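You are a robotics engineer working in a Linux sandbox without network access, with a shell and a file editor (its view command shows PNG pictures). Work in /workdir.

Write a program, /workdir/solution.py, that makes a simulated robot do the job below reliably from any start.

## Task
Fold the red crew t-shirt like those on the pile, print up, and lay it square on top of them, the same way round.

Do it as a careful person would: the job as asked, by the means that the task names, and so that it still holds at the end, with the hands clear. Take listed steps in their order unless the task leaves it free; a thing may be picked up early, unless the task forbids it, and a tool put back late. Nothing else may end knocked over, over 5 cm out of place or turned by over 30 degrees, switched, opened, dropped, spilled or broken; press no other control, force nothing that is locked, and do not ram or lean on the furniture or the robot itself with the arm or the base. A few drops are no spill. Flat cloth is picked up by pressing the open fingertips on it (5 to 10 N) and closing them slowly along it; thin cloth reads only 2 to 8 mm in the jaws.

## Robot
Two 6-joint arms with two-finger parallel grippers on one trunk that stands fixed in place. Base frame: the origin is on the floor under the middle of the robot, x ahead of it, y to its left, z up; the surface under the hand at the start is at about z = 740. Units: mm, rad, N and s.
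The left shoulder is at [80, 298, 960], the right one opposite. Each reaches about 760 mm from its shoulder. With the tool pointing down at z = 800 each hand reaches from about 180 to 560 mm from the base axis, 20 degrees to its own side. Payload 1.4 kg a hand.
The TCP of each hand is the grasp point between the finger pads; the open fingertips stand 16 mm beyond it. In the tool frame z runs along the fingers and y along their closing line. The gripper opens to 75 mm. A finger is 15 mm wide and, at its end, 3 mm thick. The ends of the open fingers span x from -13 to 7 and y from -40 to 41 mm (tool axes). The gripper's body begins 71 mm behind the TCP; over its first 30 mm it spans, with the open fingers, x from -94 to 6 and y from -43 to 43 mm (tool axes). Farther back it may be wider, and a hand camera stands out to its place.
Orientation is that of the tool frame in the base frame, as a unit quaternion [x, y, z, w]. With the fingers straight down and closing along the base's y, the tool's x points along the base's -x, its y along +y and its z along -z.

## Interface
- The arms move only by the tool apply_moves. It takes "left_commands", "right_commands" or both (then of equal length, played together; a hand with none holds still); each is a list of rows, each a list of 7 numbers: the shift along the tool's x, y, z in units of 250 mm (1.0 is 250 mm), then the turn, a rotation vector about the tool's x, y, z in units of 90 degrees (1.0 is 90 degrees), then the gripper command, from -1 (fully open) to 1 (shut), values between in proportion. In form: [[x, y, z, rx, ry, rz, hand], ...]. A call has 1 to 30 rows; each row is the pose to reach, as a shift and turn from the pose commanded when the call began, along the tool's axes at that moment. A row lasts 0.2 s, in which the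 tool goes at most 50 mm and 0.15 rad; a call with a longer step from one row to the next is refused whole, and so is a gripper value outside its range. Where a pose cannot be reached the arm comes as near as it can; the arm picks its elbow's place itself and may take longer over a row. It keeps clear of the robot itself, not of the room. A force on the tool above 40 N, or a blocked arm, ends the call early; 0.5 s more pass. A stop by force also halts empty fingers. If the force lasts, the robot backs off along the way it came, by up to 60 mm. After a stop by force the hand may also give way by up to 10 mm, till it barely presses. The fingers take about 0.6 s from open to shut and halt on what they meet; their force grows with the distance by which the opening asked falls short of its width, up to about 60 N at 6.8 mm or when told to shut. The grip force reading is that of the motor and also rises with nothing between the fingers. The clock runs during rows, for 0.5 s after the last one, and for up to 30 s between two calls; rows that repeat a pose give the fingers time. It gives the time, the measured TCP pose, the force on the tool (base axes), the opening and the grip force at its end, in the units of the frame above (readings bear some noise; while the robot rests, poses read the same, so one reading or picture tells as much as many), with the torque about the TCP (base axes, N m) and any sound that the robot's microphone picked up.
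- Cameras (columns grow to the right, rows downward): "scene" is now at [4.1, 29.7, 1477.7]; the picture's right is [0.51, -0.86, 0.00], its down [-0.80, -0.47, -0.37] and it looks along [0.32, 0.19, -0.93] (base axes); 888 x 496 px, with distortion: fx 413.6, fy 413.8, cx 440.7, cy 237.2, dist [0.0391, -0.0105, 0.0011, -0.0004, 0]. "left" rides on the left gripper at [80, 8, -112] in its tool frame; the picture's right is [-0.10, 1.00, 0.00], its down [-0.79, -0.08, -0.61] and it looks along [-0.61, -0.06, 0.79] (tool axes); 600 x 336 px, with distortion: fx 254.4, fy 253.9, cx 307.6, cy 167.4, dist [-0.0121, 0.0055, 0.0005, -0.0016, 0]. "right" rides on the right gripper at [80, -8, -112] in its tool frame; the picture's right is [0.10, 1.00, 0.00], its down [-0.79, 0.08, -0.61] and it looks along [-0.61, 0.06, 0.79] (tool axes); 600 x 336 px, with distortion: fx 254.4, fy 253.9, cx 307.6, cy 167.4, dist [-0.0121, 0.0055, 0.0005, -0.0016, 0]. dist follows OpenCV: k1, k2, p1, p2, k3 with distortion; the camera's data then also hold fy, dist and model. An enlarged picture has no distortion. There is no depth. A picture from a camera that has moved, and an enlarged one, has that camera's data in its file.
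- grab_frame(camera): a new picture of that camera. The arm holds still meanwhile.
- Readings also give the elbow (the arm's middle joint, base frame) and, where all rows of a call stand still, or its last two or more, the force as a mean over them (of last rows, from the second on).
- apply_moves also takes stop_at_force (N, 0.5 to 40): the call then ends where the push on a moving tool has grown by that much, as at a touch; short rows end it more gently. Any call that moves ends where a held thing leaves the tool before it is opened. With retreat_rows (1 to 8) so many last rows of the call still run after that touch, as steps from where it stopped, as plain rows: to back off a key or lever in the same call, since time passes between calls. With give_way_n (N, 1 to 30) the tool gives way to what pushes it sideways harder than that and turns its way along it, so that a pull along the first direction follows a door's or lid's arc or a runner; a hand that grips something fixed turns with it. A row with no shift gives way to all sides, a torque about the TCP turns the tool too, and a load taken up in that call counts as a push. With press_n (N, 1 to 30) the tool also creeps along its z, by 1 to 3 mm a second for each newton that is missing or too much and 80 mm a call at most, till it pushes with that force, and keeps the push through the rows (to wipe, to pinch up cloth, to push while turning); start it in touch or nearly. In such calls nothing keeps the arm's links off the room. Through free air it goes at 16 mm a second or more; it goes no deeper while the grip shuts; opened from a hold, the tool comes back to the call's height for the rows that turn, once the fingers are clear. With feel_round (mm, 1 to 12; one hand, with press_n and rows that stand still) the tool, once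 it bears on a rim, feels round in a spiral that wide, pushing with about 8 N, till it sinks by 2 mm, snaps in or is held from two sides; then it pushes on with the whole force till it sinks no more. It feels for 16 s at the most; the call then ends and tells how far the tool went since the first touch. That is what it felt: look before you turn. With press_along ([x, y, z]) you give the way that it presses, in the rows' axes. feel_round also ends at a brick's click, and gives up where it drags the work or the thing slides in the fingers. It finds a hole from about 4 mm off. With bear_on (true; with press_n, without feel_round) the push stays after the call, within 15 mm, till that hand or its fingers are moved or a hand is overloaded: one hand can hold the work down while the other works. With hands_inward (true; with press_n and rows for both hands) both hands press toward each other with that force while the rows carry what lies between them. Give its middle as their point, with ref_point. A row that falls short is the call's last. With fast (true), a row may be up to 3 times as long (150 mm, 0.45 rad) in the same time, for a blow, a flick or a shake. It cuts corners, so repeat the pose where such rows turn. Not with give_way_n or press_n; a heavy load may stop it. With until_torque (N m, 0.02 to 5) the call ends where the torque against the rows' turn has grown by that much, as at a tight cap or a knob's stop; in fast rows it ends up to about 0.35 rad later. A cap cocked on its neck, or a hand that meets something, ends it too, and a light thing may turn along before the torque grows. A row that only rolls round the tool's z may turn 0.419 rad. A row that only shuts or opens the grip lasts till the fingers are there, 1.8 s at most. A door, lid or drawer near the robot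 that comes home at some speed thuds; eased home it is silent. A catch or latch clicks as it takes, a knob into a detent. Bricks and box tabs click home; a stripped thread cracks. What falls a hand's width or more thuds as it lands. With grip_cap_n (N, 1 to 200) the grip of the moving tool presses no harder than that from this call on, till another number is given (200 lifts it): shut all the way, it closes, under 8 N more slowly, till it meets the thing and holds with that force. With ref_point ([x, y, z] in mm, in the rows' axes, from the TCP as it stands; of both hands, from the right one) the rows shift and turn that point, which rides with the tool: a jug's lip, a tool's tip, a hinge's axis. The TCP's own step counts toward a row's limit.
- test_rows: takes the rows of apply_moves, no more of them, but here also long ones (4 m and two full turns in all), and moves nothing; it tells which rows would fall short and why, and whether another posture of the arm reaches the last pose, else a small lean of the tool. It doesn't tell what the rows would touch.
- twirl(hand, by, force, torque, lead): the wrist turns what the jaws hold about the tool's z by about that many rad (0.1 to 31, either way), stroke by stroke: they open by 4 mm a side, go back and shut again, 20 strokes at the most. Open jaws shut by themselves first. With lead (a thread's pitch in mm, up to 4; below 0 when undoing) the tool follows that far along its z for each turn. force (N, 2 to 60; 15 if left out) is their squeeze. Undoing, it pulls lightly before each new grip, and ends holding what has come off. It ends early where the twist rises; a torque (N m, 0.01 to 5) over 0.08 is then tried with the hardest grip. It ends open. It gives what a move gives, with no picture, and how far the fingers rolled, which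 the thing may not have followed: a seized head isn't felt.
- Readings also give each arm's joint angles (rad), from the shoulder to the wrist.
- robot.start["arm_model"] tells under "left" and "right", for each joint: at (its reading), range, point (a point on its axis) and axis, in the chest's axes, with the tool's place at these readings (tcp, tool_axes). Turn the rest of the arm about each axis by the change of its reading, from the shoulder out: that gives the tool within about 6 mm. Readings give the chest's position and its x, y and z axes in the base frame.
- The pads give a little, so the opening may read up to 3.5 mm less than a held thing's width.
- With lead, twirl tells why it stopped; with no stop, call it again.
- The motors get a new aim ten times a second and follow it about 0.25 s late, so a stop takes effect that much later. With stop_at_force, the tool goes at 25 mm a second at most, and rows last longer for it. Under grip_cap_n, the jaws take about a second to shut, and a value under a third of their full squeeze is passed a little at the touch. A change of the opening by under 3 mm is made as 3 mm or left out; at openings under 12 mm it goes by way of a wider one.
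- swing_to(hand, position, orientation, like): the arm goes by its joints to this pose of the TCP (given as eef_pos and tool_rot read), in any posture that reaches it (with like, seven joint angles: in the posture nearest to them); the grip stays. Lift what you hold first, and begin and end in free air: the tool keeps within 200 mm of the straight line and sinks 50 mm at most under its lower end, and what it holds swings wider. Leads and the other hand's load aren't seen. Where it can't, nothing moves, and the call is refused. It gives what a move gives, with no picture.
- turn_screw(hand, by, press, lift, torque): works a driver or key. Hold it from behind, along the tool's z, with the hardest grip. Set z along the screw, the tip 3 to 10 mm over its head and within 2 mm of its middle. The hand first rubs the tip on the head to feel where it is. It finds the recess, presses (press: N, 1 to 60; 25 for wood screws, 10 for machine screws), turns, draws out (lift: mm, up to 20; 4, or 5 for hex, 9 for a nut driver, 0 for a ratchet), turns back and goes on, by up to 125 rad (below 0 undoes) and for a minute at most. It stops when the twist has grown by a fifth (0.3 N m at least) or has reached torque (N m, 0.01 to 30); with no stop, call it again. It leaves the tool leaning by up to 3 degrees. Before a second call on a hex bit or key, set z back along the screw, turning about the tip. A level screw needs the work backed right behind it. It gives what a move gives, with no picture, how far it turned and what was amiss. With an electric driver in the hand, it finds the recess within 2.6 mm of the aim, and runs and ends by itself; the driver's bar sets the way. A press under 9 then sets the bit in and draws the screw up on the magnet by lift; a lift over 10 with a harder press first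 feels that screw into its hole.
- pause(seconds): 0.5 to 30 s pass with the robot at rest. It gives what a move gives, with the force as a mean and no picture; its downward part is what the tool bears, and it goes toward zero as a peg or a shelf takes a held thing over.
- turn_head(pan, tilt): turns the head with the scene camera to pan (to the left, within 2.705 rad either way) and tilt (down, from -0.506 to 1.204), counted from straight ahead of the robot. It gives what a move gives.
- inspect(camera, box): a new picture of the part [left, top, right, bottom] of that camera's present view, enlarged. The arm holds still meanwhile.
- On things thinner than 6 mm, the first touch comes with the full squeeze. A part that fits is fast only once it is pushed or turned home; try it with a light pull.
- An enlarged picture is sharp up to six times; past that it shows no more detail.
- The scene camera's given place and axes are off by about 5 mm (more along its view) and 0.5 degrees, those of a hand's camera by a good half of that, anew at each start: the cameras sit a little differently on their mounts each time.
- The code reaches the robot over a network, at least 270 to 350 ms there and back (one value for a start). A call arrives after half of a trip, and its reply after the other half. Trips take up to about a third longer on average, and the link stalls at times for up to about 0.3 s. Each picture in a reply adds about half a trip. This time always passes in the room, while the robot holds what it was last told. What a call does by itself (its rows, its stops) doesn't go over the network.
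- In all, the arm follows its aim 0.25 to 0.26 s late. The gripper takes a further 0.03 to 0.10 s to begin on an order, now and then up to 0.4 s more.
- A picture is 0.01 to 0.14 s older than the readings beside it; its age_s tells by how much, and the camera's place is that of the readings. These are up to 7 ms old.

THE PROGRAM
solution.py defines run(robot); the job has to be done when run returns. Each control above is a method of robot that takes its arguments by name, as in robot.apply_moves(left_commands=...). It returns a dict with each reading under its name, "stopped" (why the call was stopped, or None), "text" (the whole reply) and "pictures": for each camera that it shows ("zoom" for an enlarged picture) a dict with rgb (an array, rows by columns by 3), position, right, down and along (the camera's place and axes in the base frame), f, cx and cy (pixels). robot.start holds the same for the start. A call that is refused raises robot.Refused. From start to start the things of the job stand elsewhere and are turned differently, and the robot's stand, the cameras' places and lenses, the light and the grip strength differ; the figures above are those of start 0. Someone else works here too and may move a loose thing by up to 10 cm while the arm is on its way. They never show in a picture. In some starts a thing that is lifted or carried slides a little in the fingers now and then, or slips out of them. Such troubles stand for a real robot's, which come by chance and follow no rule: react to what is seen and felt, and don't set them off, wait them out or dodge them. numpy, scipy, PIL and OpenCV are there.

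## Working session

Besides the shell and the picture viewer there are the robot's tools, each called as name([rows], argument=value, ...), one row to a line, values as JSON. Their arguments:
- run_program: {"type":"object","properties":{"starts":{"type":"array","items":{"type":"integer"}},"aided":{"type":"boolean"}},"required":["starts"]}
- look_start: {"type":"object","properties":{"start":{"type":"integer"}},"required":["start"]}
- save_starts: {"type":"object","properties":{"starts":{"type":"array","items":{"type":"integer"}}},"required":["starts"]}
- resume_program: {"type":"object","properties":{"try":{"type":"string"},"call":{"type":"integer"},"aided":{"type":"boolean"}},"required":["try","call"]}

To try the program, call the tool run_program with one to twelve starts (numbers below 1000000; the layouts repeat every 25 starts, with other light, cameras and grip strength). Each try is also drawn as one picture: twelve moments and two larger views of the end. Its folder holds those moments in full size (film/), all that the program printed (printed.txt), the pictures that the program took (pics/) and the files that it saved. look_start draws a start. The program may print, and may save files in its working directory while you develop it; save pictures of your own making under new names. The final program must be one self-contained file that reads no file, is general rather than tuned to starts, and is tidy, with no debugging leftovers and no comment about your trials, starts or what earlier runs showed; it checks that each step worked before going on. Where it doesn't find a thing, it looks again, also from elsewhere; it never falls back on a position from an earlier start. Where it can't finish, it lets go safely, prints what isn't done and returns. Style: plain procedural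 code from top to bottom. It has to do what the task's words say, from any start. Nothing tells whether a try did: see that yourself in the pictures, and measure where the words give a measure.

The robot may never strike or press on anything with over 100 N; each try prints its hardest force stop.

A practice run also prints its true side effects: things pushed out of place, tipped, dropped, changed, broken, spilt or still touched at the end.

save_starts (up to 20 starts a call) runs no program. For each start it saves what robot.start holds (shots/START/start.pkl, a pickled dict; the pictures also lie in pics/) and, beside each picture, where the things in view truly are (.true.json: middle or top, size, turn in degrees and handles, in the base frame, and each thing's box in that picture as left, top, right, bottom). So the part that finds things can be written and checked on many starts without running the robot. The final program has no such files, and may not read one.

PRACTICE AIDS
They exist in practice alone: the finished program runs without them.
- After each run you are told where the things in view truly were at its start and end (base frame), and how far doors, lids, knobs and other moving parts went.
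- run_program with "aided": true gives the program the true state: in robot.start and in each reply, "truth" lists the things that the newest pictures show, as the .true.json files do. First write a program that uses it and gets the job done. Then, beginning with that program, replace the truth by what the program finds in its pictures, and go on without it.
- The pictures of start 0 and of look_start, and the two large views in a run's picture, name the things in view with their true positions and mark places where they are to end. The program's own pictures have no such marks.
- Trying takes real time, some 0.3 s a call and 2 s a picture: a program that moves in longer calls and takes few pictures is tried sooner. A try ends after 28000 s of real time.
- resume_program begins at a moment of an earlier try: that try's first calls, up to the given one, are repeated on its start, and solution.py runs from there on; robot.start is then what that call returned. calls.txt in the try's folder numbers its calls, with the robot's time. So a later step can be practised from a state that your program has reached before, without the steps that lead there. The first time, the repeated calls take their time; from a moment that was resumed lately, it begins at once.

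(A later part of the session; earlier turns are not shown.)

View /tmp/m0.png

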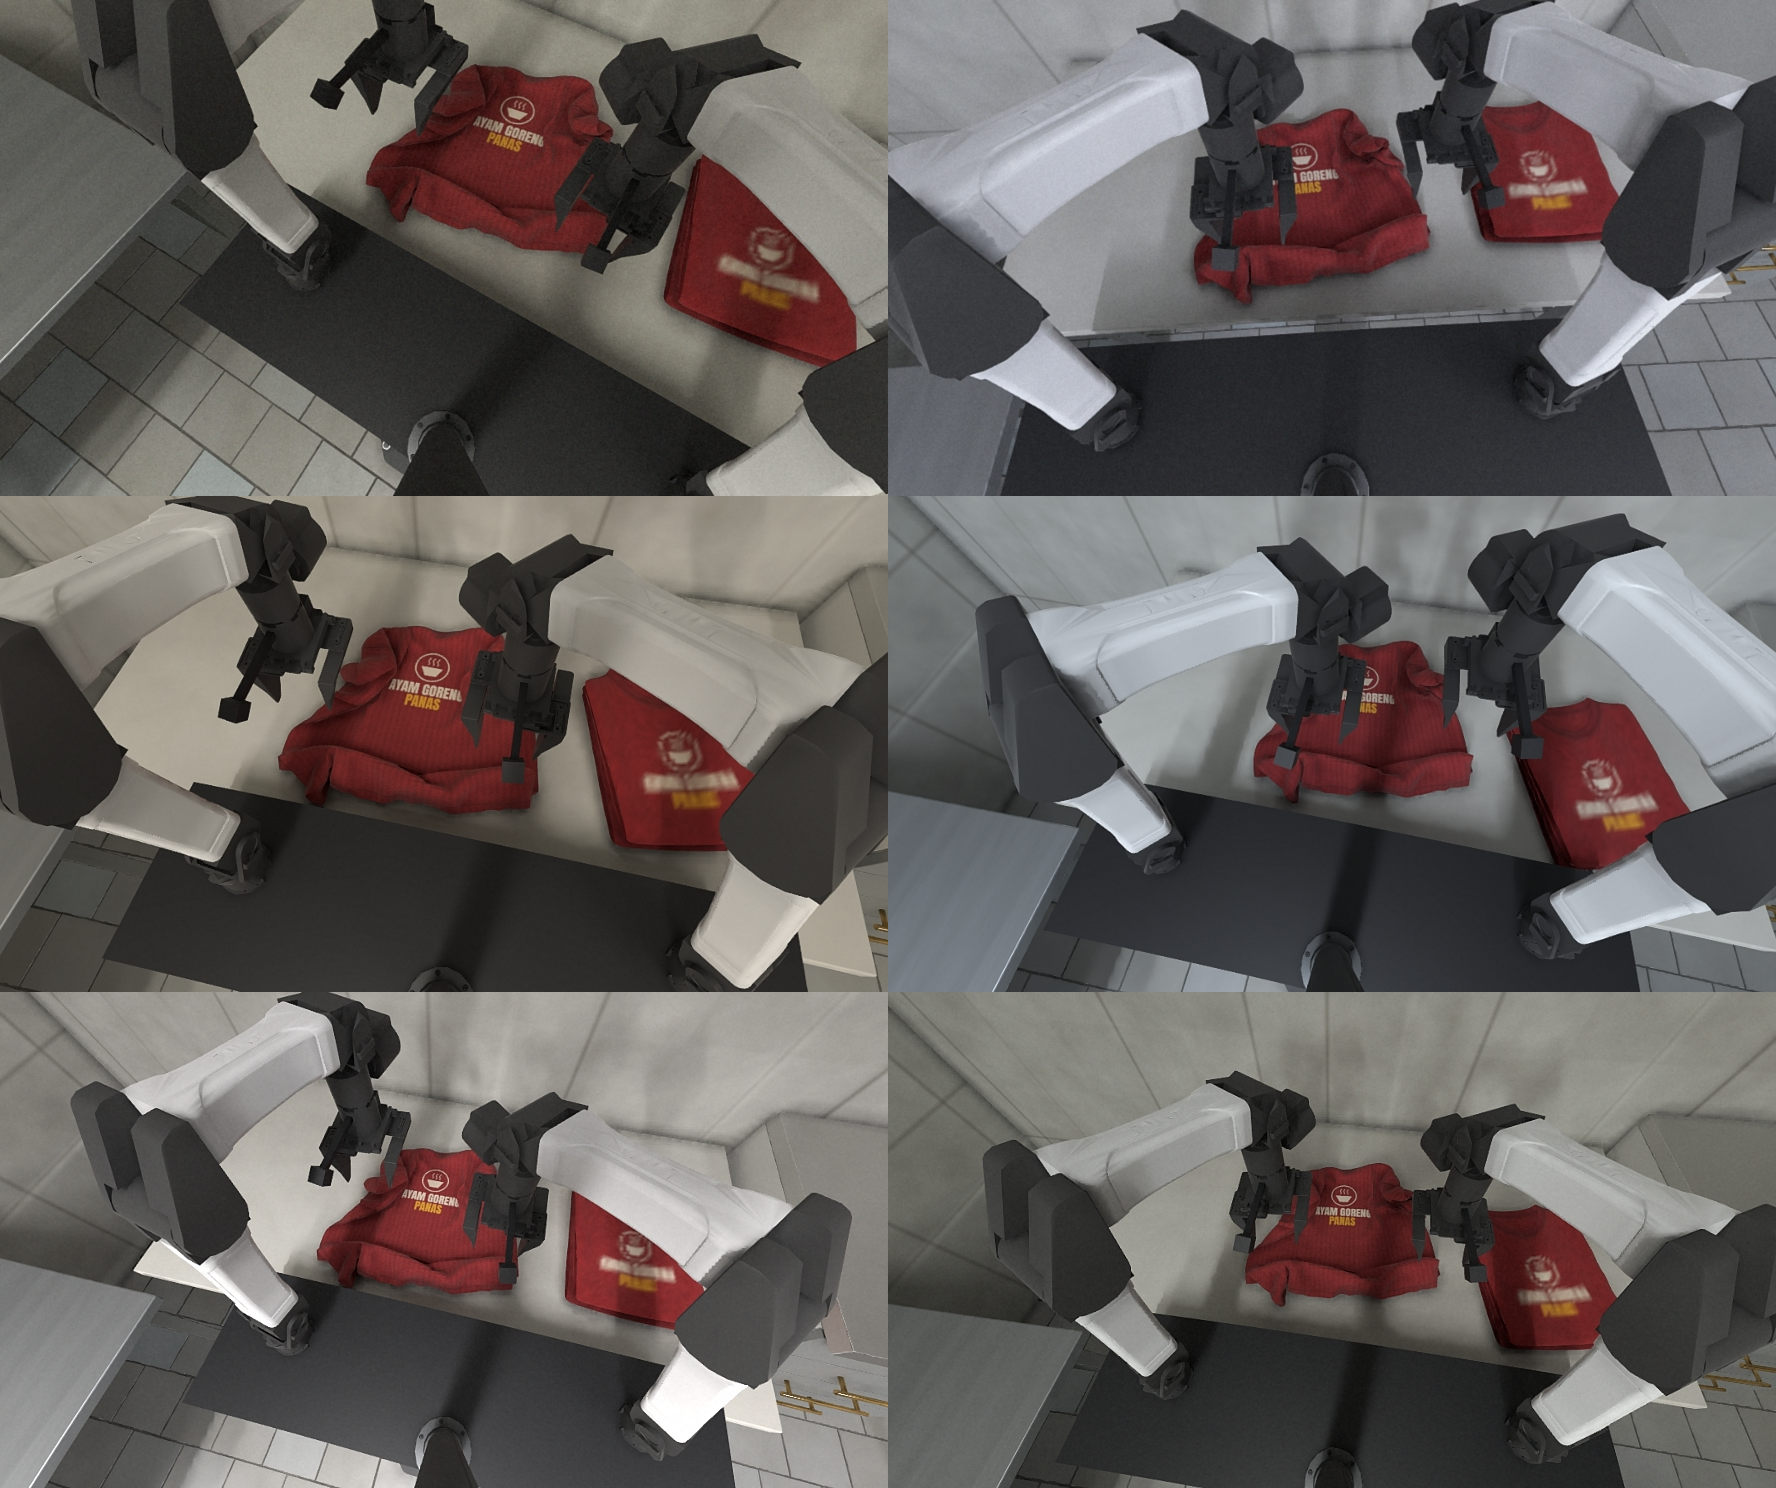

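View /tmp/m6.png

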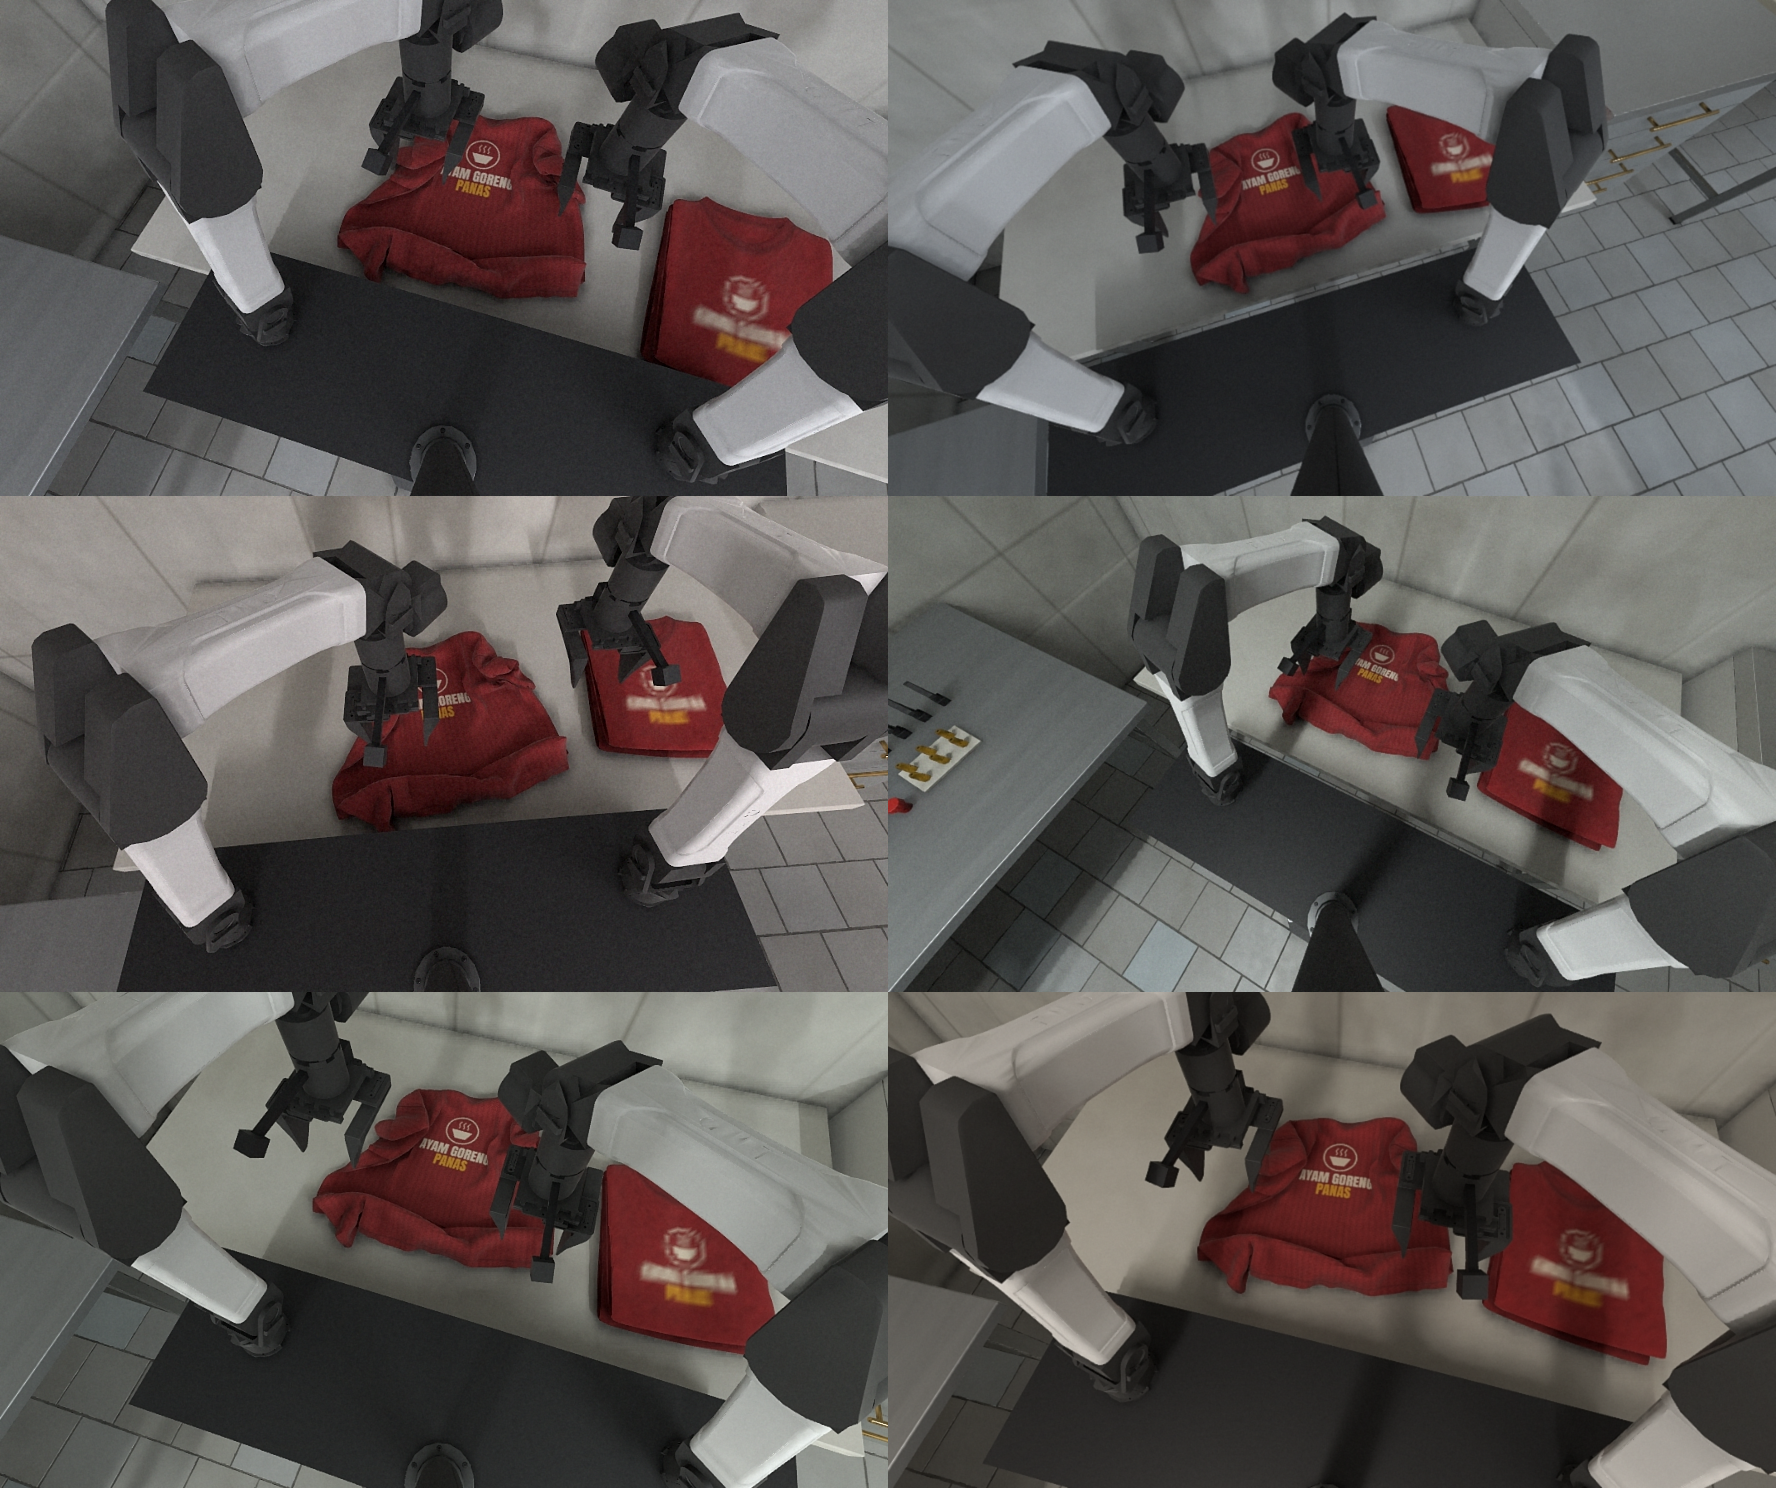

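View /tmp/m12.png

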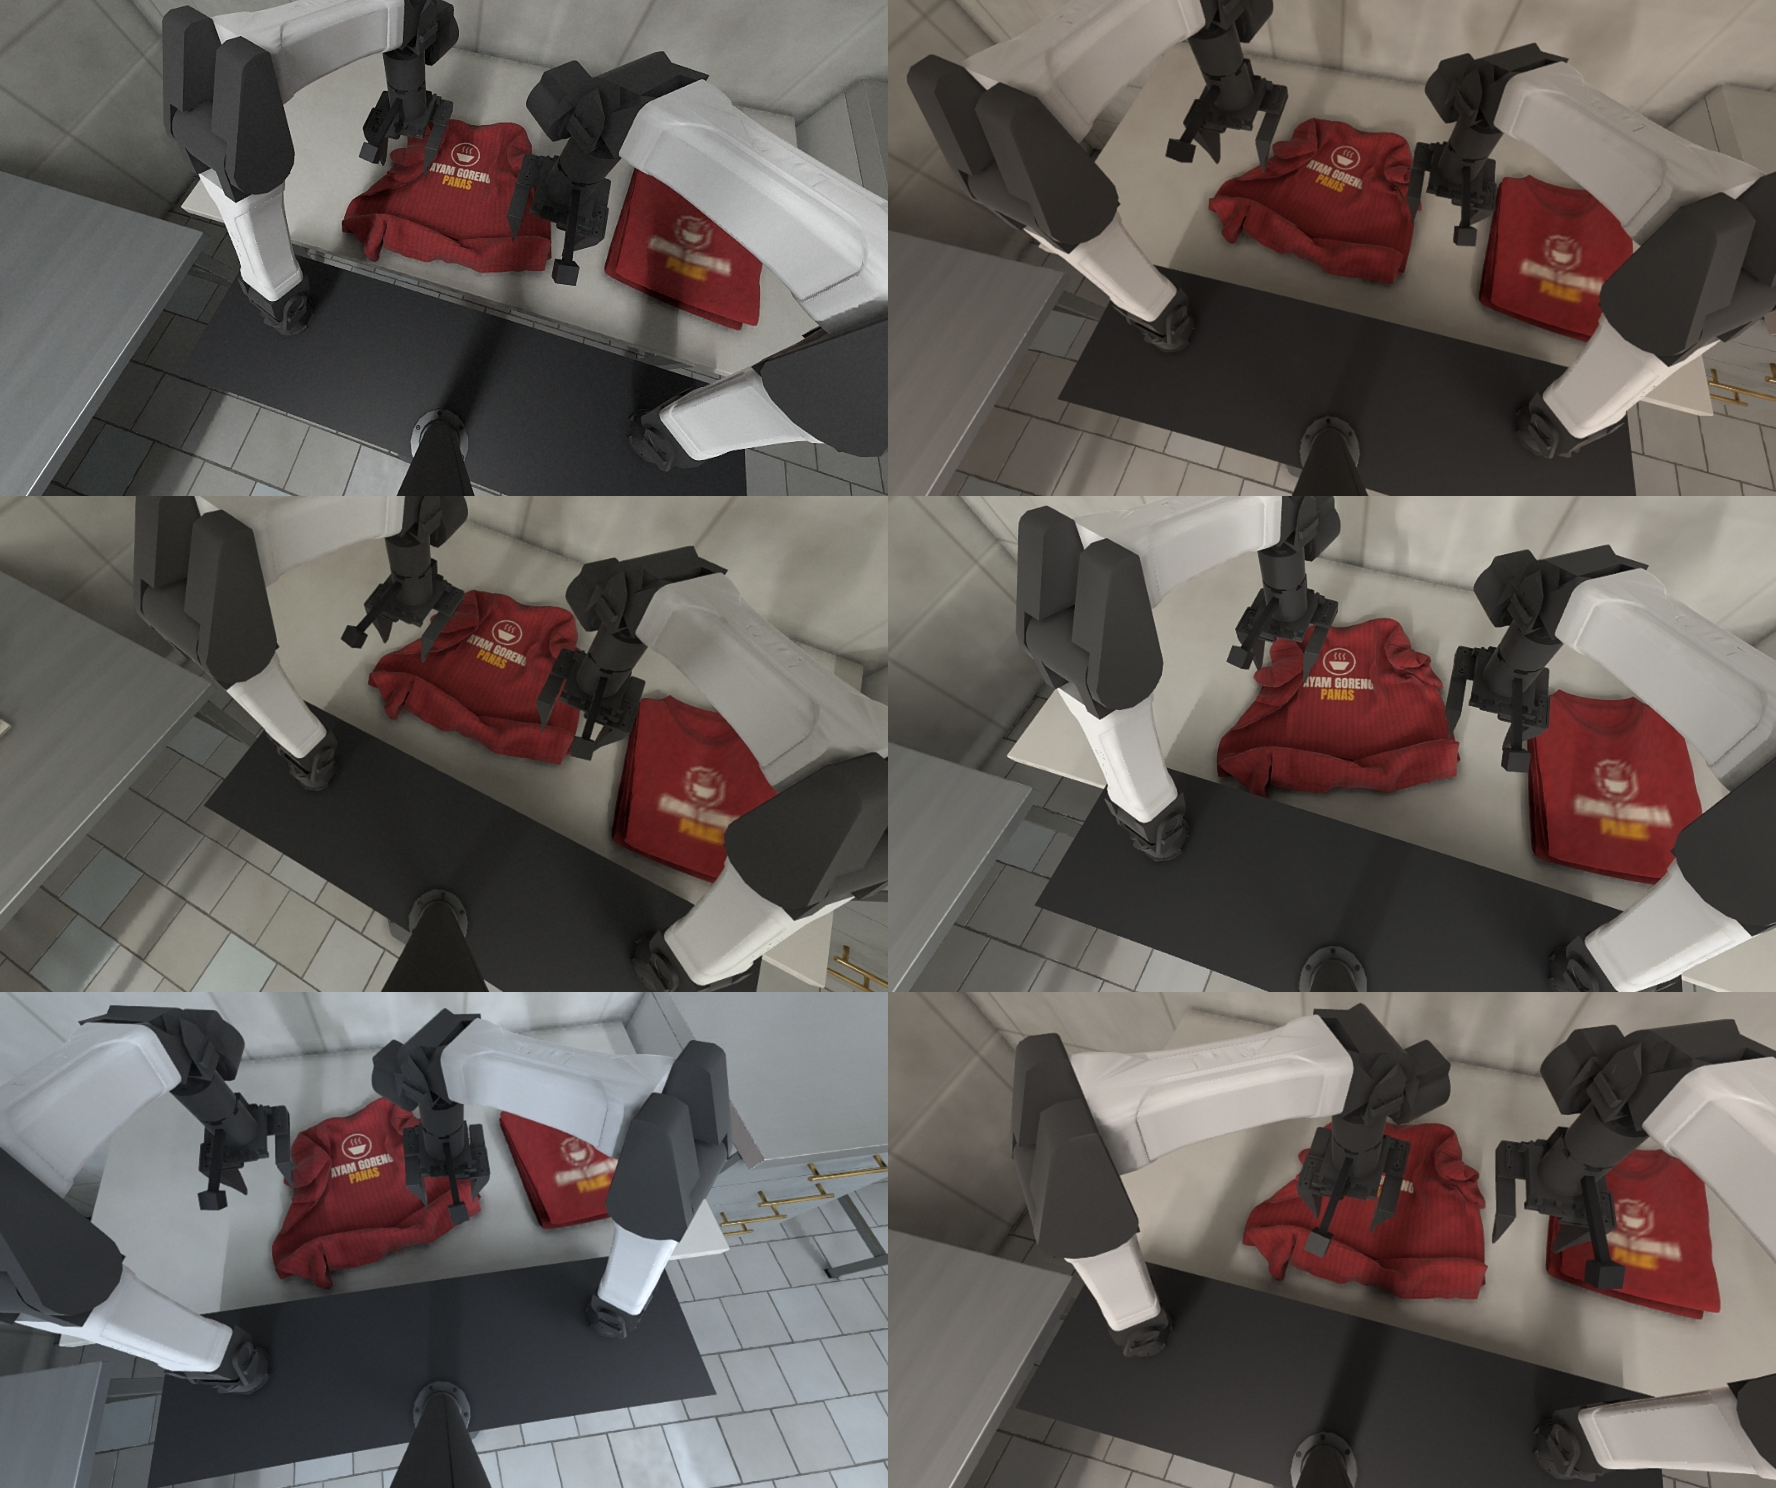

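```bash
cd /workdir; python3 -c "
import json,pickle
for i in range(20):
    t=json.load(open(f'shots/{i}/pics/000_scene.true.json'))
    d=pickle.load(open(f'shots/{i}/start.pkl','rb'))
    print('---',i,d['head pan, tilt'],d['chest position'],d['left_eef_pos'],d['right_eef_pos'])
    for th in t['things']:
        print('  ',{k:v for k,v in th.items() if k not in('box','corners')})
"
```

```text
--- 0 [0.536, 1.187] [-0.2, 0.1, 960.1] [285.9, 271.0, 1001.7] [271.5, -31.2, 964.6]
   {'name': 'red crew t-shirt', 'centre': [478.0, 155.0, 757.0], 'top_z': 803.0, 'own_corners': [[236.0, 265.0, 742.0], [375.0, -86.0, 742.0], [610.0, -15.0, 766.0], [487.0, 338.0, 753.0]], 'lies_open': 0.45, 'neck': [653.0, 185.0, 742.0]}
   {'name': 'folded crew t-shirt', 'centre': [536.0, -340.0, 769.0], 'size': [286.0, 372.0, 20.0], 'yaw': -80.0, 'tilt': 0, 'foot_top_z': [760.0, 779.0]}
   {'name': 'folded crew t-shirt', 'centre': [538.0, -327.0, 749.0], 'size': [286.0, 372.0, 20.0], 'yaw': -83.0, 'tilt': 0, 'foot_top_z': [736.0, 762.0]}
--- 1 [-0.061, 1.114] [0.1, -0.1, 960.1] [258.6, 83.2, 1001.1] [345.5, -190.1, 964.5]
   {'name': 'red crew t-shirt', 'centre': [481.0, 16.0, 757.0], 'top_z': 803.0, 'own_corners': [[251.0, 149.0, 742.0], [354.0, -213.0, 742.0], [595.0, -166.0, 766.0], [508.0, 197.0, 753.0]], 'lies_open': 0.45, 'neck': [658.0, 28.0, 742.0]}
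   {'name': 'folded crew t-shirt', 'centre': [527.0, -475.0, 769.0], 'size': [286.0, 372.0, 20.0], 'yaw': -89.0, 'tilt': 0, 'foot_top_z': [760.0, 779.0]}
   {'name': 'folded crew t-shirt', 'centre': [532.0, -471.0, 749.0], 'size': [286.0, 372.0, 20.0], 'yaw': -92.0, 'tilt': 0, 'foot_top_z': [736.0, 762.0]}
--- 2 [0.206, 1.1] [-0.2, -0.0, 960.1] [284.7, 270.8, 964.7] [270.6, -22.6, 964.6]
   {'name': 'red crew t-shirt', 'centre': [415.0, 130.0, 757.0], 'top_z': 803.0, 'own_corners': [[194.0, 278.0, 742.0], [274.0, -91.0, 742.0], [517.0, -59.0, 766.0], [453.0, 309.0, 753.0]], 'lies_open': 0.45, 'neck': [592.0, 131.0, 742.0]}
   {'name': 'folded crew t-shirt', 'centre': [433.0, -337.0, 769.0], 'size': [286.0, 372.0, 20.0], 'yaw': -75.0, 'tilt': 0, 'foot_top_z': [760.0, 779.0]}
   {'name': 'folded crew t-shirt', 'centre': [433.0, -330.0, 749.0], 'size': [286.0, 372.0, 20.0], 'yaw': -78.0, 'tilt': 0, 'foot_top_z': [736.0, 762.0]}
--- 3 [0.192, 1.105] [-0.0, -0.1, 959.8] [254.8, 91.9, 1001.3] [299.0, -147.5, 1027.0]
   {'name': 'red crew t-shirt', 'centre': [444.0, 7.0, 757.0], 'top_z': 803.0, 'own_corners': [[208.0, 130.0, 742.0], [327.0, -228.0, 742.0], [566.0, -170.0, 766.0], [463.0, 189.0, 753.0]], 'lies_open': 0.45, 'neck': [620.0, 27.0, 742.0]}
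   {'name': 'folded crew t-shirt', 'centre': [393.0, -484.0, 769.0], 'size': [286.0, 372.0, 20.0], 'yaw': -72.0, 'tilt': 0, 'foot_top_z': [760.0, 779.0]}
   {'name': 'folded crew t-shirt', 'centre': [393.0, -482.0, 749.0], 'size': [286.0, 372.0, 20.0], 'yaw': -74.0, 'tilt': 0, 'foot_top_z': [736.0, 762.0]}
--- 4 [0.225, 1.093] [-0.1, 0.0, 959.9] [323.6, 224.1, 1010.8] [270.7, -28.6, 964.7]
   {'name': 'red crew t-shirt', 'centre': [418.0, 141.0, 757.0], 'top_z': 803.0, 'own_corners': [[192.0, 282.0, 742.0], [284.0, -84.0, 742.0], [526.0, -45.0, 766.0], [450.0, 321.0, 753.0]], 'lies_open': 0.45, 'neck': [595.0, 148.0, 742.0]}
   {'name': 'folded crew t-shirt', 'centre': [452.0, -348.0, 769.0], 'size': [286.0, 372.0, 20.0], 'yaw': -88.0, 'tilt': 0, 'foot_top_z': [760.0, 779.0]}
   {'name': 'folded crew t-shirt', 'centre': [458.0, -343.0, 749.0], 'size': [286.0, 372.0, 20.0], 'yaw': -91.0, 'tilt': 0, 'foot_top_z': [736.0, 762.0]}
--- 5 [0.15, 1.021] [0.0, -0.1, 960.0] [296.7, 154.0, 986.9] [303.5, -140.6, 965.4]
   {'name': 'red crew t-shirt', 'centre': [476.0, 36.0, 757.0], 'top_z': 803.0, 'own_corners': [[243.0, 166.0, 742.0], [352.0, -195.0, 742.0], [592.0, -145.0, 766.0], [499.0, 217.0, 753.0]], 'lies_open': 0.46, 'neck': [652.0, 51.0, 742.0]}
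   {'name': 'folded crew t-shirt', 'centre': [424.0, -433.0, 769.0], 'size': [286.0, 372.0, 20.0], 'yaw': -77.0, 'tilt': 0, 'foot_top_z': [760.0, 779.0]}
   {'name': 'folded crew t-shirt', 'centre': [425.0, -424.0, 749.0], 'size': [286.0, 372.0, 20.0], 'yaw': -80.0, 'tilt': 0, 'foot_top_z': [736.0, 762.0]}
--- 6 [0.283, 1.175] [0.0, -0.0, 960.0] [304.5, 134.8, 994.8] [313.7, -111.6, 964.7]
   {'name': 'red crew t-shirt', 'centre': [414.0, 64.0, 757.0], 'top_z': 803.0, 'own_corners': [[189.0, 206.0, 742.0], [278.0, -161.0, 742.0], [521.0, -123.0, 766.0], [447.0, 244.0, 753.0]], 'lies_open': 0.46, 'neck': [591.0, 70.0, 742.0]}
   {'name': 'folded crew t-shirt', 'centre': [359.0, -440.0, 769.0], 'size': [286.0, 372.0, 20.0], 'yaw': -93.0, 'tilt': 0, 'foot_top_z': [760.0, 779.0]}
   {'name': 'folded crew t-shirt', 'centre': [364.0, -440.0, 749.0], 'size': [286.0, 372.0, 20.0], 'yaw': -95.0, 'tilt': 0, 'foot_top_z': [736.0, 762.0]}
--- 7 [-0.293, 1.171] [-0.0, 0.1, 960.1] [305.9, 131.8, 990.0] [307.3, -128.1, 964.6]
   {'name': 'red crew t-shirt', 'centre': [470.0, -24.0, 757.0], 'top_z': 803.0, 'own_corners': [[243.0, 115.0, 742.0], [337.0, -250.0, 742.0], [579.0, -209.0, 766.0], [501.0, 156.0, 753.0]], 'lies_open': 0.45, 'neck': [647.0, -16.0, 742.0]}
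   {'name': 'folded crew t-shirt', 'centre': [470.0, -487.0, 769.0], 'size': [286.0, 372.0, 20.0], 'yaw': -96.0, 'tilt': 0, 'foot_top_z': [760.0, 779.0]}
   {'name': 'folded crew t-shirt', 'centre': [475.0, -489.0, 749.0], 'size': [286.0, 372.0, 20.0], 'yaw': -98.0, 'tilt': 0, 'foot_top_z': [736.0, 762.0]}
--- 8 [-0.079, 1.096] [0.1, -0.0, 959.9] [270.8, 39.0, 966.1] [353.4, -280.0, 964.7]
   {'name': 'red crew t-shirt', 'centre': [414.0, -40.0, 757.0], 'top_z': 803.0, 'own_corners': [[180.0, 86.0, 742.0], [294.0, -273.0, 742.0], [534.0, -219.0, 766.0], [434.0, 142.0, 753.0]], 'lies_open': 0.45, 'neck': [590.0, -22.0, 742.0]}
   {'name': 'folded crew t-shirt', 'centre': [478.0, -509.0, 769.0], 'size': [286.0, 372.0, 20.0], 'yaw': -95.0, 'tilt': 0, 'foot_top_z': [760.0, 779.0]}
   {'name': 'folded crew t-shirt', 'centre': [483.0, -512.0, 749.0], 'size': [286.0, 372.0, 20.0], 'yaw': -98.0, 'tilt': 0, 'foot_top_z': [736.0, 762.0]}
--- 9 [0.461, 1.121] [-0.0, -0.1, 959.9] [331.7, 215.0, 964.5] [266.1, -62.1, 964.6]
   {'name': 'red crew t-shirt', 'centre': [513.0, 157.0, 757.0], 'top_z': 803.0, 'own_corners': [[292.0, 305.0, 742.0], [372.0, -64.0, 742.0], [615.0, -32.0, 766.0], [551.0, 336.0, 753.0]], 'lies_open': 0.45, 'neck': [690.0, 158.0, 742.0]}
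   {'name': 'folded crew t-shirt', 'centre': [513.0, -342.0, 769.0], 'size': [286.0, 372.0, 20.0], 'yaw': -91.0, 'tilt': 0, 'foot_top_z': [760.0, 779.0]}
   {'name': 'folded crew t-shirt', 'centre': [519.0, -341.0, 749.0], 'size': [286.0, 372.0, 20.0], 'yaw': -94.0, 'tilt': 0, 'foot_top_z': [736.0, 762.0]}
--- 10 [0.297, 1.131] [0.0, 0.0, 959.8] [294.1, 262.5, 1015.2] [270.3, -35.0, 965.1]
   {'name': 'red crew t-shirt', 'centre': [478.0, 133.0, 757.0], 'top_z': 803.0, 'own_corners': [[259.0, 284.0, 742.0], [334.0, -86.0, 742.0], [578.0, -58.0, 766.0], [518.0, 312.0, 753.0]], 'lies_open': 0.45, 'neck': [655.0, 132.0, 742.0]}
   {'name': 'folded crew t-shirt', 'centre': [446.0, -322.0, 769.0], 'size': [286.0, 372.0, 20.0], 'yaw': -82.0, 'tilt': 0, 'foot_top_z': [760.0, 779.0]}
   {'name': 'folded crew t-shirt', 'centre': [448.0, -310.0, 749.0], 'size': [286.0, 372.0, 20.0], 'yaw': -85.0, 'tilt': 0, 'foot_top_z': [736.0, 762.0]}
--- 11 [0.234, 1.068] [-0.0, -0.0, 960.2] [320.3, 230.8, 995.5] [265.7, -64.3, 1012.3]
   {'name': 'red crew t-shirt', 'centre': [473.0, 103.0, 757.0], 'top_z': 803.0, 'own_corners': [[241.0, 234.0, 742.0], [348.0, -128.0, 742.0], [589.0, -78.0, 766.0], [497.0, 284.0, 753.0]], 'lies_open': 0.45, 'neck': [649.0, 117.0, 742.0]}
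   {'name': 'folded crew t-shirt', 'centre': [478.0, -356.0, 769.0], 'size': [286.0, 372.0, 20.0], 'yaw': -95.0, 'tilt': 0, 'foot_top_z': [760.0, 779.0]}
   {'name': 'folded crew t-shirt', 'centre': [482.0, -359.0, 749.0], 'size': [286.0, 372.0, 20.0], 'yaw': -97.0, 'tilt': 0, 'foot_top_z': [736.0, 762.0]}
--- 12 [0.3, 1.143] [-0.0, 0.1, 960.1] [350.0, 185.8, 965.0] [263.6, -69.7, 992.4]
   {'name': 'red crew t-shirt', 'centre': [455.0, 108.0, 757.0], 'top_z': 803.0, 'own_corners': [[227.0, 244.0, 742.0], [326.0, -120.0, 742.0], [567.0, -76.0, 766.0], [483.0, 289.0, 753.0]], 'lies_open': 0.45, 'neck': [632.0, 118.0, 742.0]}
--- 13 [0.243, 1.127] [0.3, -0.0, 960.2] [315.3, 236.4, 1029.3] [320.1, -92.2, 964.6]
   {'name': 'red crew t-shirt', 'centre': [466.0, 126.0, 757.0], 'top_z': 803.0, 'own_corners': [[281.0, 317.0, 742.0], [282.0, -60.0, 742.0], [526.0, -81.0, 766.0], [541.0, 293.0, 753.0]], 'lies_open': 0.46, 'neck': [640.0, 89.0, 742.0]}
   {'name': 'folded crew t-shirt', 'centre': [438.0, -398.0, 769.0], 'size': [286.0, 372.0, 20.0], 'yaw': -93.0, 'tilt': 0, 'foot_top_z': [760.0, 779.0]}
   {'name': 'folded crew t-shirt', 'centre': [443.0, -399.0, 749.0], 'size': [286.0, 372.0, 20.0], 'yaw': -96.0, 'tilt': 0, 'foot_top_z': [736.0, 762.0]}
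--- 14 [0.496, 1.183] [0.1, 0.0, 960.1] [301.9, 254.2, 965.2] [272.4, -28.8, 965.5]
   {'name': 'red crew t-shirt', 'centre': [471.0, 136.0, 757.0], 'top_z': 803.0, 'own_corners': [[247.0, 280.0, 742.0], [333.0, -87.0, 742.0], [576.0, -51.0, 766.0], [505.0, 316.0, 753.0]], 'lies_open': 0.45, 'neck': [648.0, 140.0, 742.0]}
   {'name': 'folded crew t-shirt', 'centre': [422.0, -346.0, 769.0], 'size': [286.0, 372.0, 20.0], 'yaw': -80.0, 'tilt': 0, 'foot_top_z': [760.0, 779.0]}
   {'name': 'folded crew t-shirt', 'centre': [424.0, -334.0, 749.0], 'size': [286.0, 372.0, 20.0], 'yaw': -82.0, 'tilt': 0, 'foot_top_z': [736.0, 762.0]}
--- 15 [0.305, 1.114] [0.0, -0.1, 960.0] [340.5, 200.0, 965.7] [315.5, -107.9, 965.0]
   {'name': 'red crew t-shirt', 'centre': [429.0, 124.0, 757.0], 'top_z': 803.0, 'own_corners': [[177.0, 210.0, 742.0], [350.0, -125.0, 742.0], [577.0, -32.0, 766.0], [419.0, 307.0, 753.0]], 'lies_open': 0.45, 'neck': [600.0, 171.0, 742.0]}
   {'name': 'folded crew t-shirt', 'centre': [426.0, -402.0, 769.0], 'size': [286.0, 372.0, 20.0], 'yaw': -81.0, 'tilt': 0, 'foot_top_z': [760.0, 779.0]}
   {'name': 'folded crew t-shirt', 'centre': [428.0, -389.0, 749.0], 'size': [286.0, 372.0, 20.0], 'yaw': -83.0, 'tilt': 0, 'foot_top_z': [736.0, 762.0]}
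--- 16 [-0.143, 1.201] [0.1, -0.1, 959.9] [339.6, 241.7, 964.2] [268.6, -50.3, 964.5]
   {'name': 'red crew t-shirt', 'centre': [448.0, 99.0, 757.0], 'top_z': 803.0, 'own_corners': [[206.0, 208.0, 742.0], [346.0, -142.0, 742.0], [581.0, -70.0, 766.0], [456.0, 282.0, 753.0]], 'lies_open': 0.45, 'neck': [623.0, 130.0, 742.0]}
   {'name': 'folded crew t-shirt', 'centre': [462.0, -394.0, 769.0], 'size': [286.0, 372.0, 20.0], 'yaw': -82.0, 'tilt': 0, 'foot_top_z': [760.0, 779.0]}
   {'name': 'folded crew t-shirt', 'centre': [465.0, -381.0, 749.0], 'size': [286.0, 372.0, 20.0], 'yaw': -84.0, 'tilt': 0, 'foot_top_z': [736.0, 762.0]}
--- 17 [0.253, 1.136] [-0.0, 0.0, 960.0] [264.7, 62.1, 989.1] [279.6, -183.7, 1012.2]
   {'name': 'red crew t-shirt', 'centre': [437.0, 10.0, 757.0], 'top_z': 803.0, 'own_corners': [[220.0, 164.0, 742.0], [289.0, -207.0, 742.0], [534.0, -182.0, 766.0], [479.0, 188.0, 753.0]], 'lies_open': 0.45, 'neck': [614.0, 6.0, 742.0]}
--- 18 [-0.059, 1.091] [-0.1, 0.0, 959.9] [259.3, 82.8, 1019.9] [337.2, -202.6, 965.1]
   {'name': 'red crew t-shirt', 'centre': [436.0, 8.0, 757.0], 'top_z': 803.0, 'own_corners': [[201.0, 133.0, 742.0], [317.0, -226.0, 742.0], [556.0, -170.0, 766.0], [456.0, 190.0, 753.0]], 'lies_open': 0.45, 'neck': [612.0, 26.0, 742.0]}
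   {'name': 'folded crew t-shirt', 'centre': [506.0, -504.0, 769.0], 'size': [286.0, 372.0, 20.0], 'yaw': -85.0, 'tilt': 0, 'foot_top_z': [760.0, 779.0]}
   {'name': 'folded crew t-shirt', 'centre': [509.0, -495.0, 749.0], 'size': [286.0, 372.0, 20.0], 'yaw': -87.0, 'tilt': 0, 'foot_top_z': [736.0, 762.0]}
--- 19 [-0.045, 1.075] [0.1, -0.1, 960.1] [258.2, 92.8, 1003.2] [300.7, -144.1, 1008.2]
   {'name': 'red crew t-shirt', 'centre': [443.0, 2.0, 757.0], 'top_z': 803.0, 'own_corners': [[200.0, 110.0, 742.0], [341.0, -239.0, 742.0], [576.0, -167.0, 766.0], [450.0, 185.0, 753.0]], 'lies_open': 0.45, 'neck': [618.0, 33.0, 742.0]}
   {'name': 'folded crew t-shirt', 'centre': [381.0, -511.0, 769.0], 'size': [286.0, 372.0, 20.0], 'yaw': -75.0, 'tilt': 0, 'foot_top_z': [760.0, 779.0]}
```

```bash
mkdir -p /workdir/dev; cd /workdir; cat > solution.py <<'EOF'
import time, pickle
import numpy as np, cv2
from scipy.spatial.transform import Rotation as Rot
DOWN = np.array([[-1.,0,0],[0,1,0],[0,0,-1]])
def run(robot):
    t0=time.time()
    for hand,s in (('left',1),('right',-1)):
        R=Rot.from_euler('z',s*80,degrees=True).as_matrix()@DOWN
        r=robot.swing_to(hand=hand,position=[90,s*560,1000],orientation=list(Rot.from_matrix(R).as_quat()))
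        print(r['text'],time.time()-t0)
    r=robot.turn_head(pan=0,tilt=1.0)
    print(r['text'],r['pictures'].keys(),time.time()-t0)
    r=robot.grab_frame(camera='scene')
    print(r['text'],r.keys(),time.time()-t0)
    r=robot.inspect(camera='scene',box=[230,120,530,380])
    print(r['text'],{k:(v if k!='rgb' else v.shape) for k,v in r['pictures']['zoom'].items()},time.time()-t0)
    r=robot.inspect(camera='scene',box=[480,120,740,380])
    r=robot.apply_moves(left_commands=[[0,0,0.01*i,0,0,0,-1] for i in range(1,21)])
    print(r['text'],r['pictures'].keys(),time.time()-t0)
    print(r.get('truth'))
    r=robot.test_rows(left_commands=[[-2,0,0,0,0,0,-1]])
    print(r)
    print([a for a in dir(robot) if not a.startswith('_')])
EOF
```

```text
(no output)
```

run_program(starts=[0], aided=true)

```text
start 0: the program ran to its end; ended at 13 s after 8 calls; force stops 0; side effects: none; picture: runs/002_start0/film.png
truly, at the start (base frame, mm): red crew t-shirt middle [478.0, 155.0, 757.0], its own corners (two of the hem, then the upper outer ends) [[236.0, 265.0, 742.0], [375.0, -86.0, 742.0], [610.0, -15.0, 766.0], [487.0, 338.0, 753.0]], the middle of its top edge [653.0, 185.0, 742.0], 45% lying open; folded crew t-shirt middle [536.0, -340.0, 769.0], turned -80.0 degrees; folded crew t-shirt middle [538.0, -327.0, 749.0], turned -83.0 degrees
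truly, at the end (base frame, mm): red crew t-shirt middle [478.0, 155.0, 757.0], its own corners (two of the hem, then the upper outer ends) [[236.0, 265.0, 742.0], [375.0, -86.0, 742.0], [610.0, -15.0, 766.0], [487.0, 338.0, 753.0]], the middle of its top edge [653.0, 185.0, 742.0], 45% lying open
 [-0.2, 0.1, 960.1]
chest axes: [[1.0, 0.0, 0.0], [0.0, 1.0, 0.0], [0.0, 0.0, 1.0]]
head pan, tilt: [0.0, 1.0] dict_keys([]) 2.5441782474517822
taken dict_keys(['stopped', 'text', 'taken', 'truth', 'pictures']) 4.616134405136108
1.93 times; it has an f, cx and cy of its own {'position': array([  25.5,   -0. , 1489.8]), 'right': array([-7.e-04, -1.e+00,  0.e+00]), 'down': array([-8.417e-01,  6.000e-04, -5.400e-01]), 'along': array([ 5.400e-01, -4.000e-04, -8.417e-01]), 'f': 797.0, 'cx': 559.1, 'cy': 224.9, 'age_s': 0.049, 'rgb': (498, 888, 3)} 5.9087724685668945
time_s: 12.6
left_eef_pos: [89.6, 560.5, 952.2]
left_tool_rot: [-0.644, 0.765, 0.003, 0.001]
left_force: [0.0, -0.1, 2.1]
left_moment: [-0.05, 0.02, 0.0]
left_gripper_width: 74.9
left_gripper_force: 0.1
left_joint angles: [-1.447, 0.131, 0.0, 1.796, 1.211, 1.574, -0.051]
left_elbow: [67.0, 354.0, 1222.0]
right_eef_pos: [90.0, -562.2, 999.5]
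right_tool_rot: [0.642, 0.767, -0.003, 0.0]
right_force: [-0.4, -0.8, -0.3]
right_moment: [-0.05, 0.02, 0.05]
right_gripper_width: 74.9
right_gripper_force: 0.0
right_joint angles: [-1.445, 0.134, 0.0, 1.606, 1.398, 1.576, -0.051]
right_elbow: [67.0, -355.1, 1222.1]
left joints allow a turn about the tool's z of: [2.094, -2.269]
chest position: [-0.2, 0.1, 960.1]
chest axes: [[1.0, 0.0, 0.0], [0.0, 1.0, 0.0], [0.0, 0.0, 1.0]]
head pan, tilt: [0.0, 1.0] dict_keys([]) 10.168431758880615
[{'name': 'red crew t-shirt', 'centre': [478.0, 155.0, 757.0], 'corners': [[365.0, -91.0, 749.0], [689.0, 52.0, 754.0], [595.0, 341.0, 746.0], [270.0, 361.0, 746.0]], 'top_z': 803.0, 'own_corners': [[236.0, 265.0, 742.0], [375.0, -86.0, 742.0], [610.0, -15.0, 766.0], [487.0, 338.0, 753.0]], 'lies_open': 0.45, 'neck': [653.0, 185.0, 742.0]}]
{'stopped': None, 'text': 'left hand would fall short: row 1 (row 1: joint 4 at its end (1 is at the shoulder); short by 342.0 mm and 0.0 rad; no clear posture reaches the last pose from here)', 'left hand would fall short': 'row 1 (row 1: joint 4 at its end (1 is at the shoulder); short by 342.0 mm and 0.0 rad; no clear posture reaches the last pose from here)', 'truth': [{'name': 'red crew t-shirt', 'centre': [478.0, 155.0, 757.0], 'corners': [[365.0, -91.0, 749.0], [689.0, 52.0, 754.0], [595.0, 341.0, 746.0], [270.0, 361.0, 746.0]], 'top_z': 803.0, 'own_corners': [[236.0, 265.0, 742.0], [375.0, -86.0, 742.0], [610.0, -15.0, 766.0], [487.0, 338.0, 753.0]], 'lies_open': 0.45, 'neck': [653.0, 185.0, 742.0]}], 'pictures': {}}
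['Refused', 'start']
```

```bash
cd /workdir; ls -R runs/002_start0; cat runs/002_start0/calls.txt; head -30 runs/002_start0/printed.txt
```

```text
runs/002_start0:
calls.txt
film
film.png
pics
printed.txt
solution.py

runs/002_start0/film:
00_0s.png
01_0s.png
02_6s.png
03_6s.png
04_6s.png
05_6s.png
06_6s.png
07_13s.png
08_13s.png
09_13s.png
10_13s.png
11_13s.png

runs/002_start0/pics:
000_left.json
000_left.png
000_right.json
000_right.png
000_scene.json
000_scene.png
005_scene.json
005_scene.png
006_zoom.json
006_zoom.png
007_zoom.json
007_zoom.png
1 1.9 s swing_to
2 4.5 s swing_to
3 6.2 s turn_head
4 6.5 s grab_frame
5 7.0 s inspect
6 7.5 s inspect
7 12.6 s apply_moves
8 13.0 s test_rows
time_s: 1.9
left_eef_pos: [89.7, 561.2, 999.5]
left_tool_rot: [-0.643, 0.766, 0.005, 0.004]
left_force: [0.1, -2.3, -1.6]
left_moment: [0.06, 0.0, 0.03]
left_gripper_width: 74.9
left_gripper_force: 0.0
left_joint angles: [-1.447, 0.122, 0.0, 1.616, 1.391, 1.573, -0.051]
left_elbow: [65.9, 351.9, 1222.0]
right_eef_pos: [271.4, -31.0, 964.6]
right_tool_rot: [-0.003, 1.0, -0.001, 0.001]
right_force: [-0.5, -0.4, 0.7]
right_moment: [-0.01, 0.02, -0.01]
right_gripper_width: 74.9
right_gripper_force: 0.0
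right_joint angles: [0.813, 0.384, 0.0, 1.426, 1.332, 1.573, 0.808]
right_elbow: [142.1, -214.0, 1205.0]
chest position: [-0.2, 0.1, 960.1]
chest axes: [[1.0, 0.0001, 0.0], [-0.0001, 1.0, 0.0], [0.0, 0.0, 1.0]]
head pan, tilt: [0.536, 1.187] 0.8759915828704834
time_s: 4.5
left_eef_pos: [89.7, 561.2, 999.5]
left_tool_rot: [-0.643, 0.766, 0.005, 0.004]
left_force: [-0.1, -1.0, -1.4]
left_moment: [0.02, 0.04, 0.02]
left_gripper_width: 74.9
left_gripper_force: 0.0
left_joint angles: [-1.447, 0.122, 0.0, 1.616, 1.391, 1.574, -0.051]
left_elbow: [67.0, 352.1, 1222.0]
right_eef_pos: [90.4, -562.6, 999.5]
```

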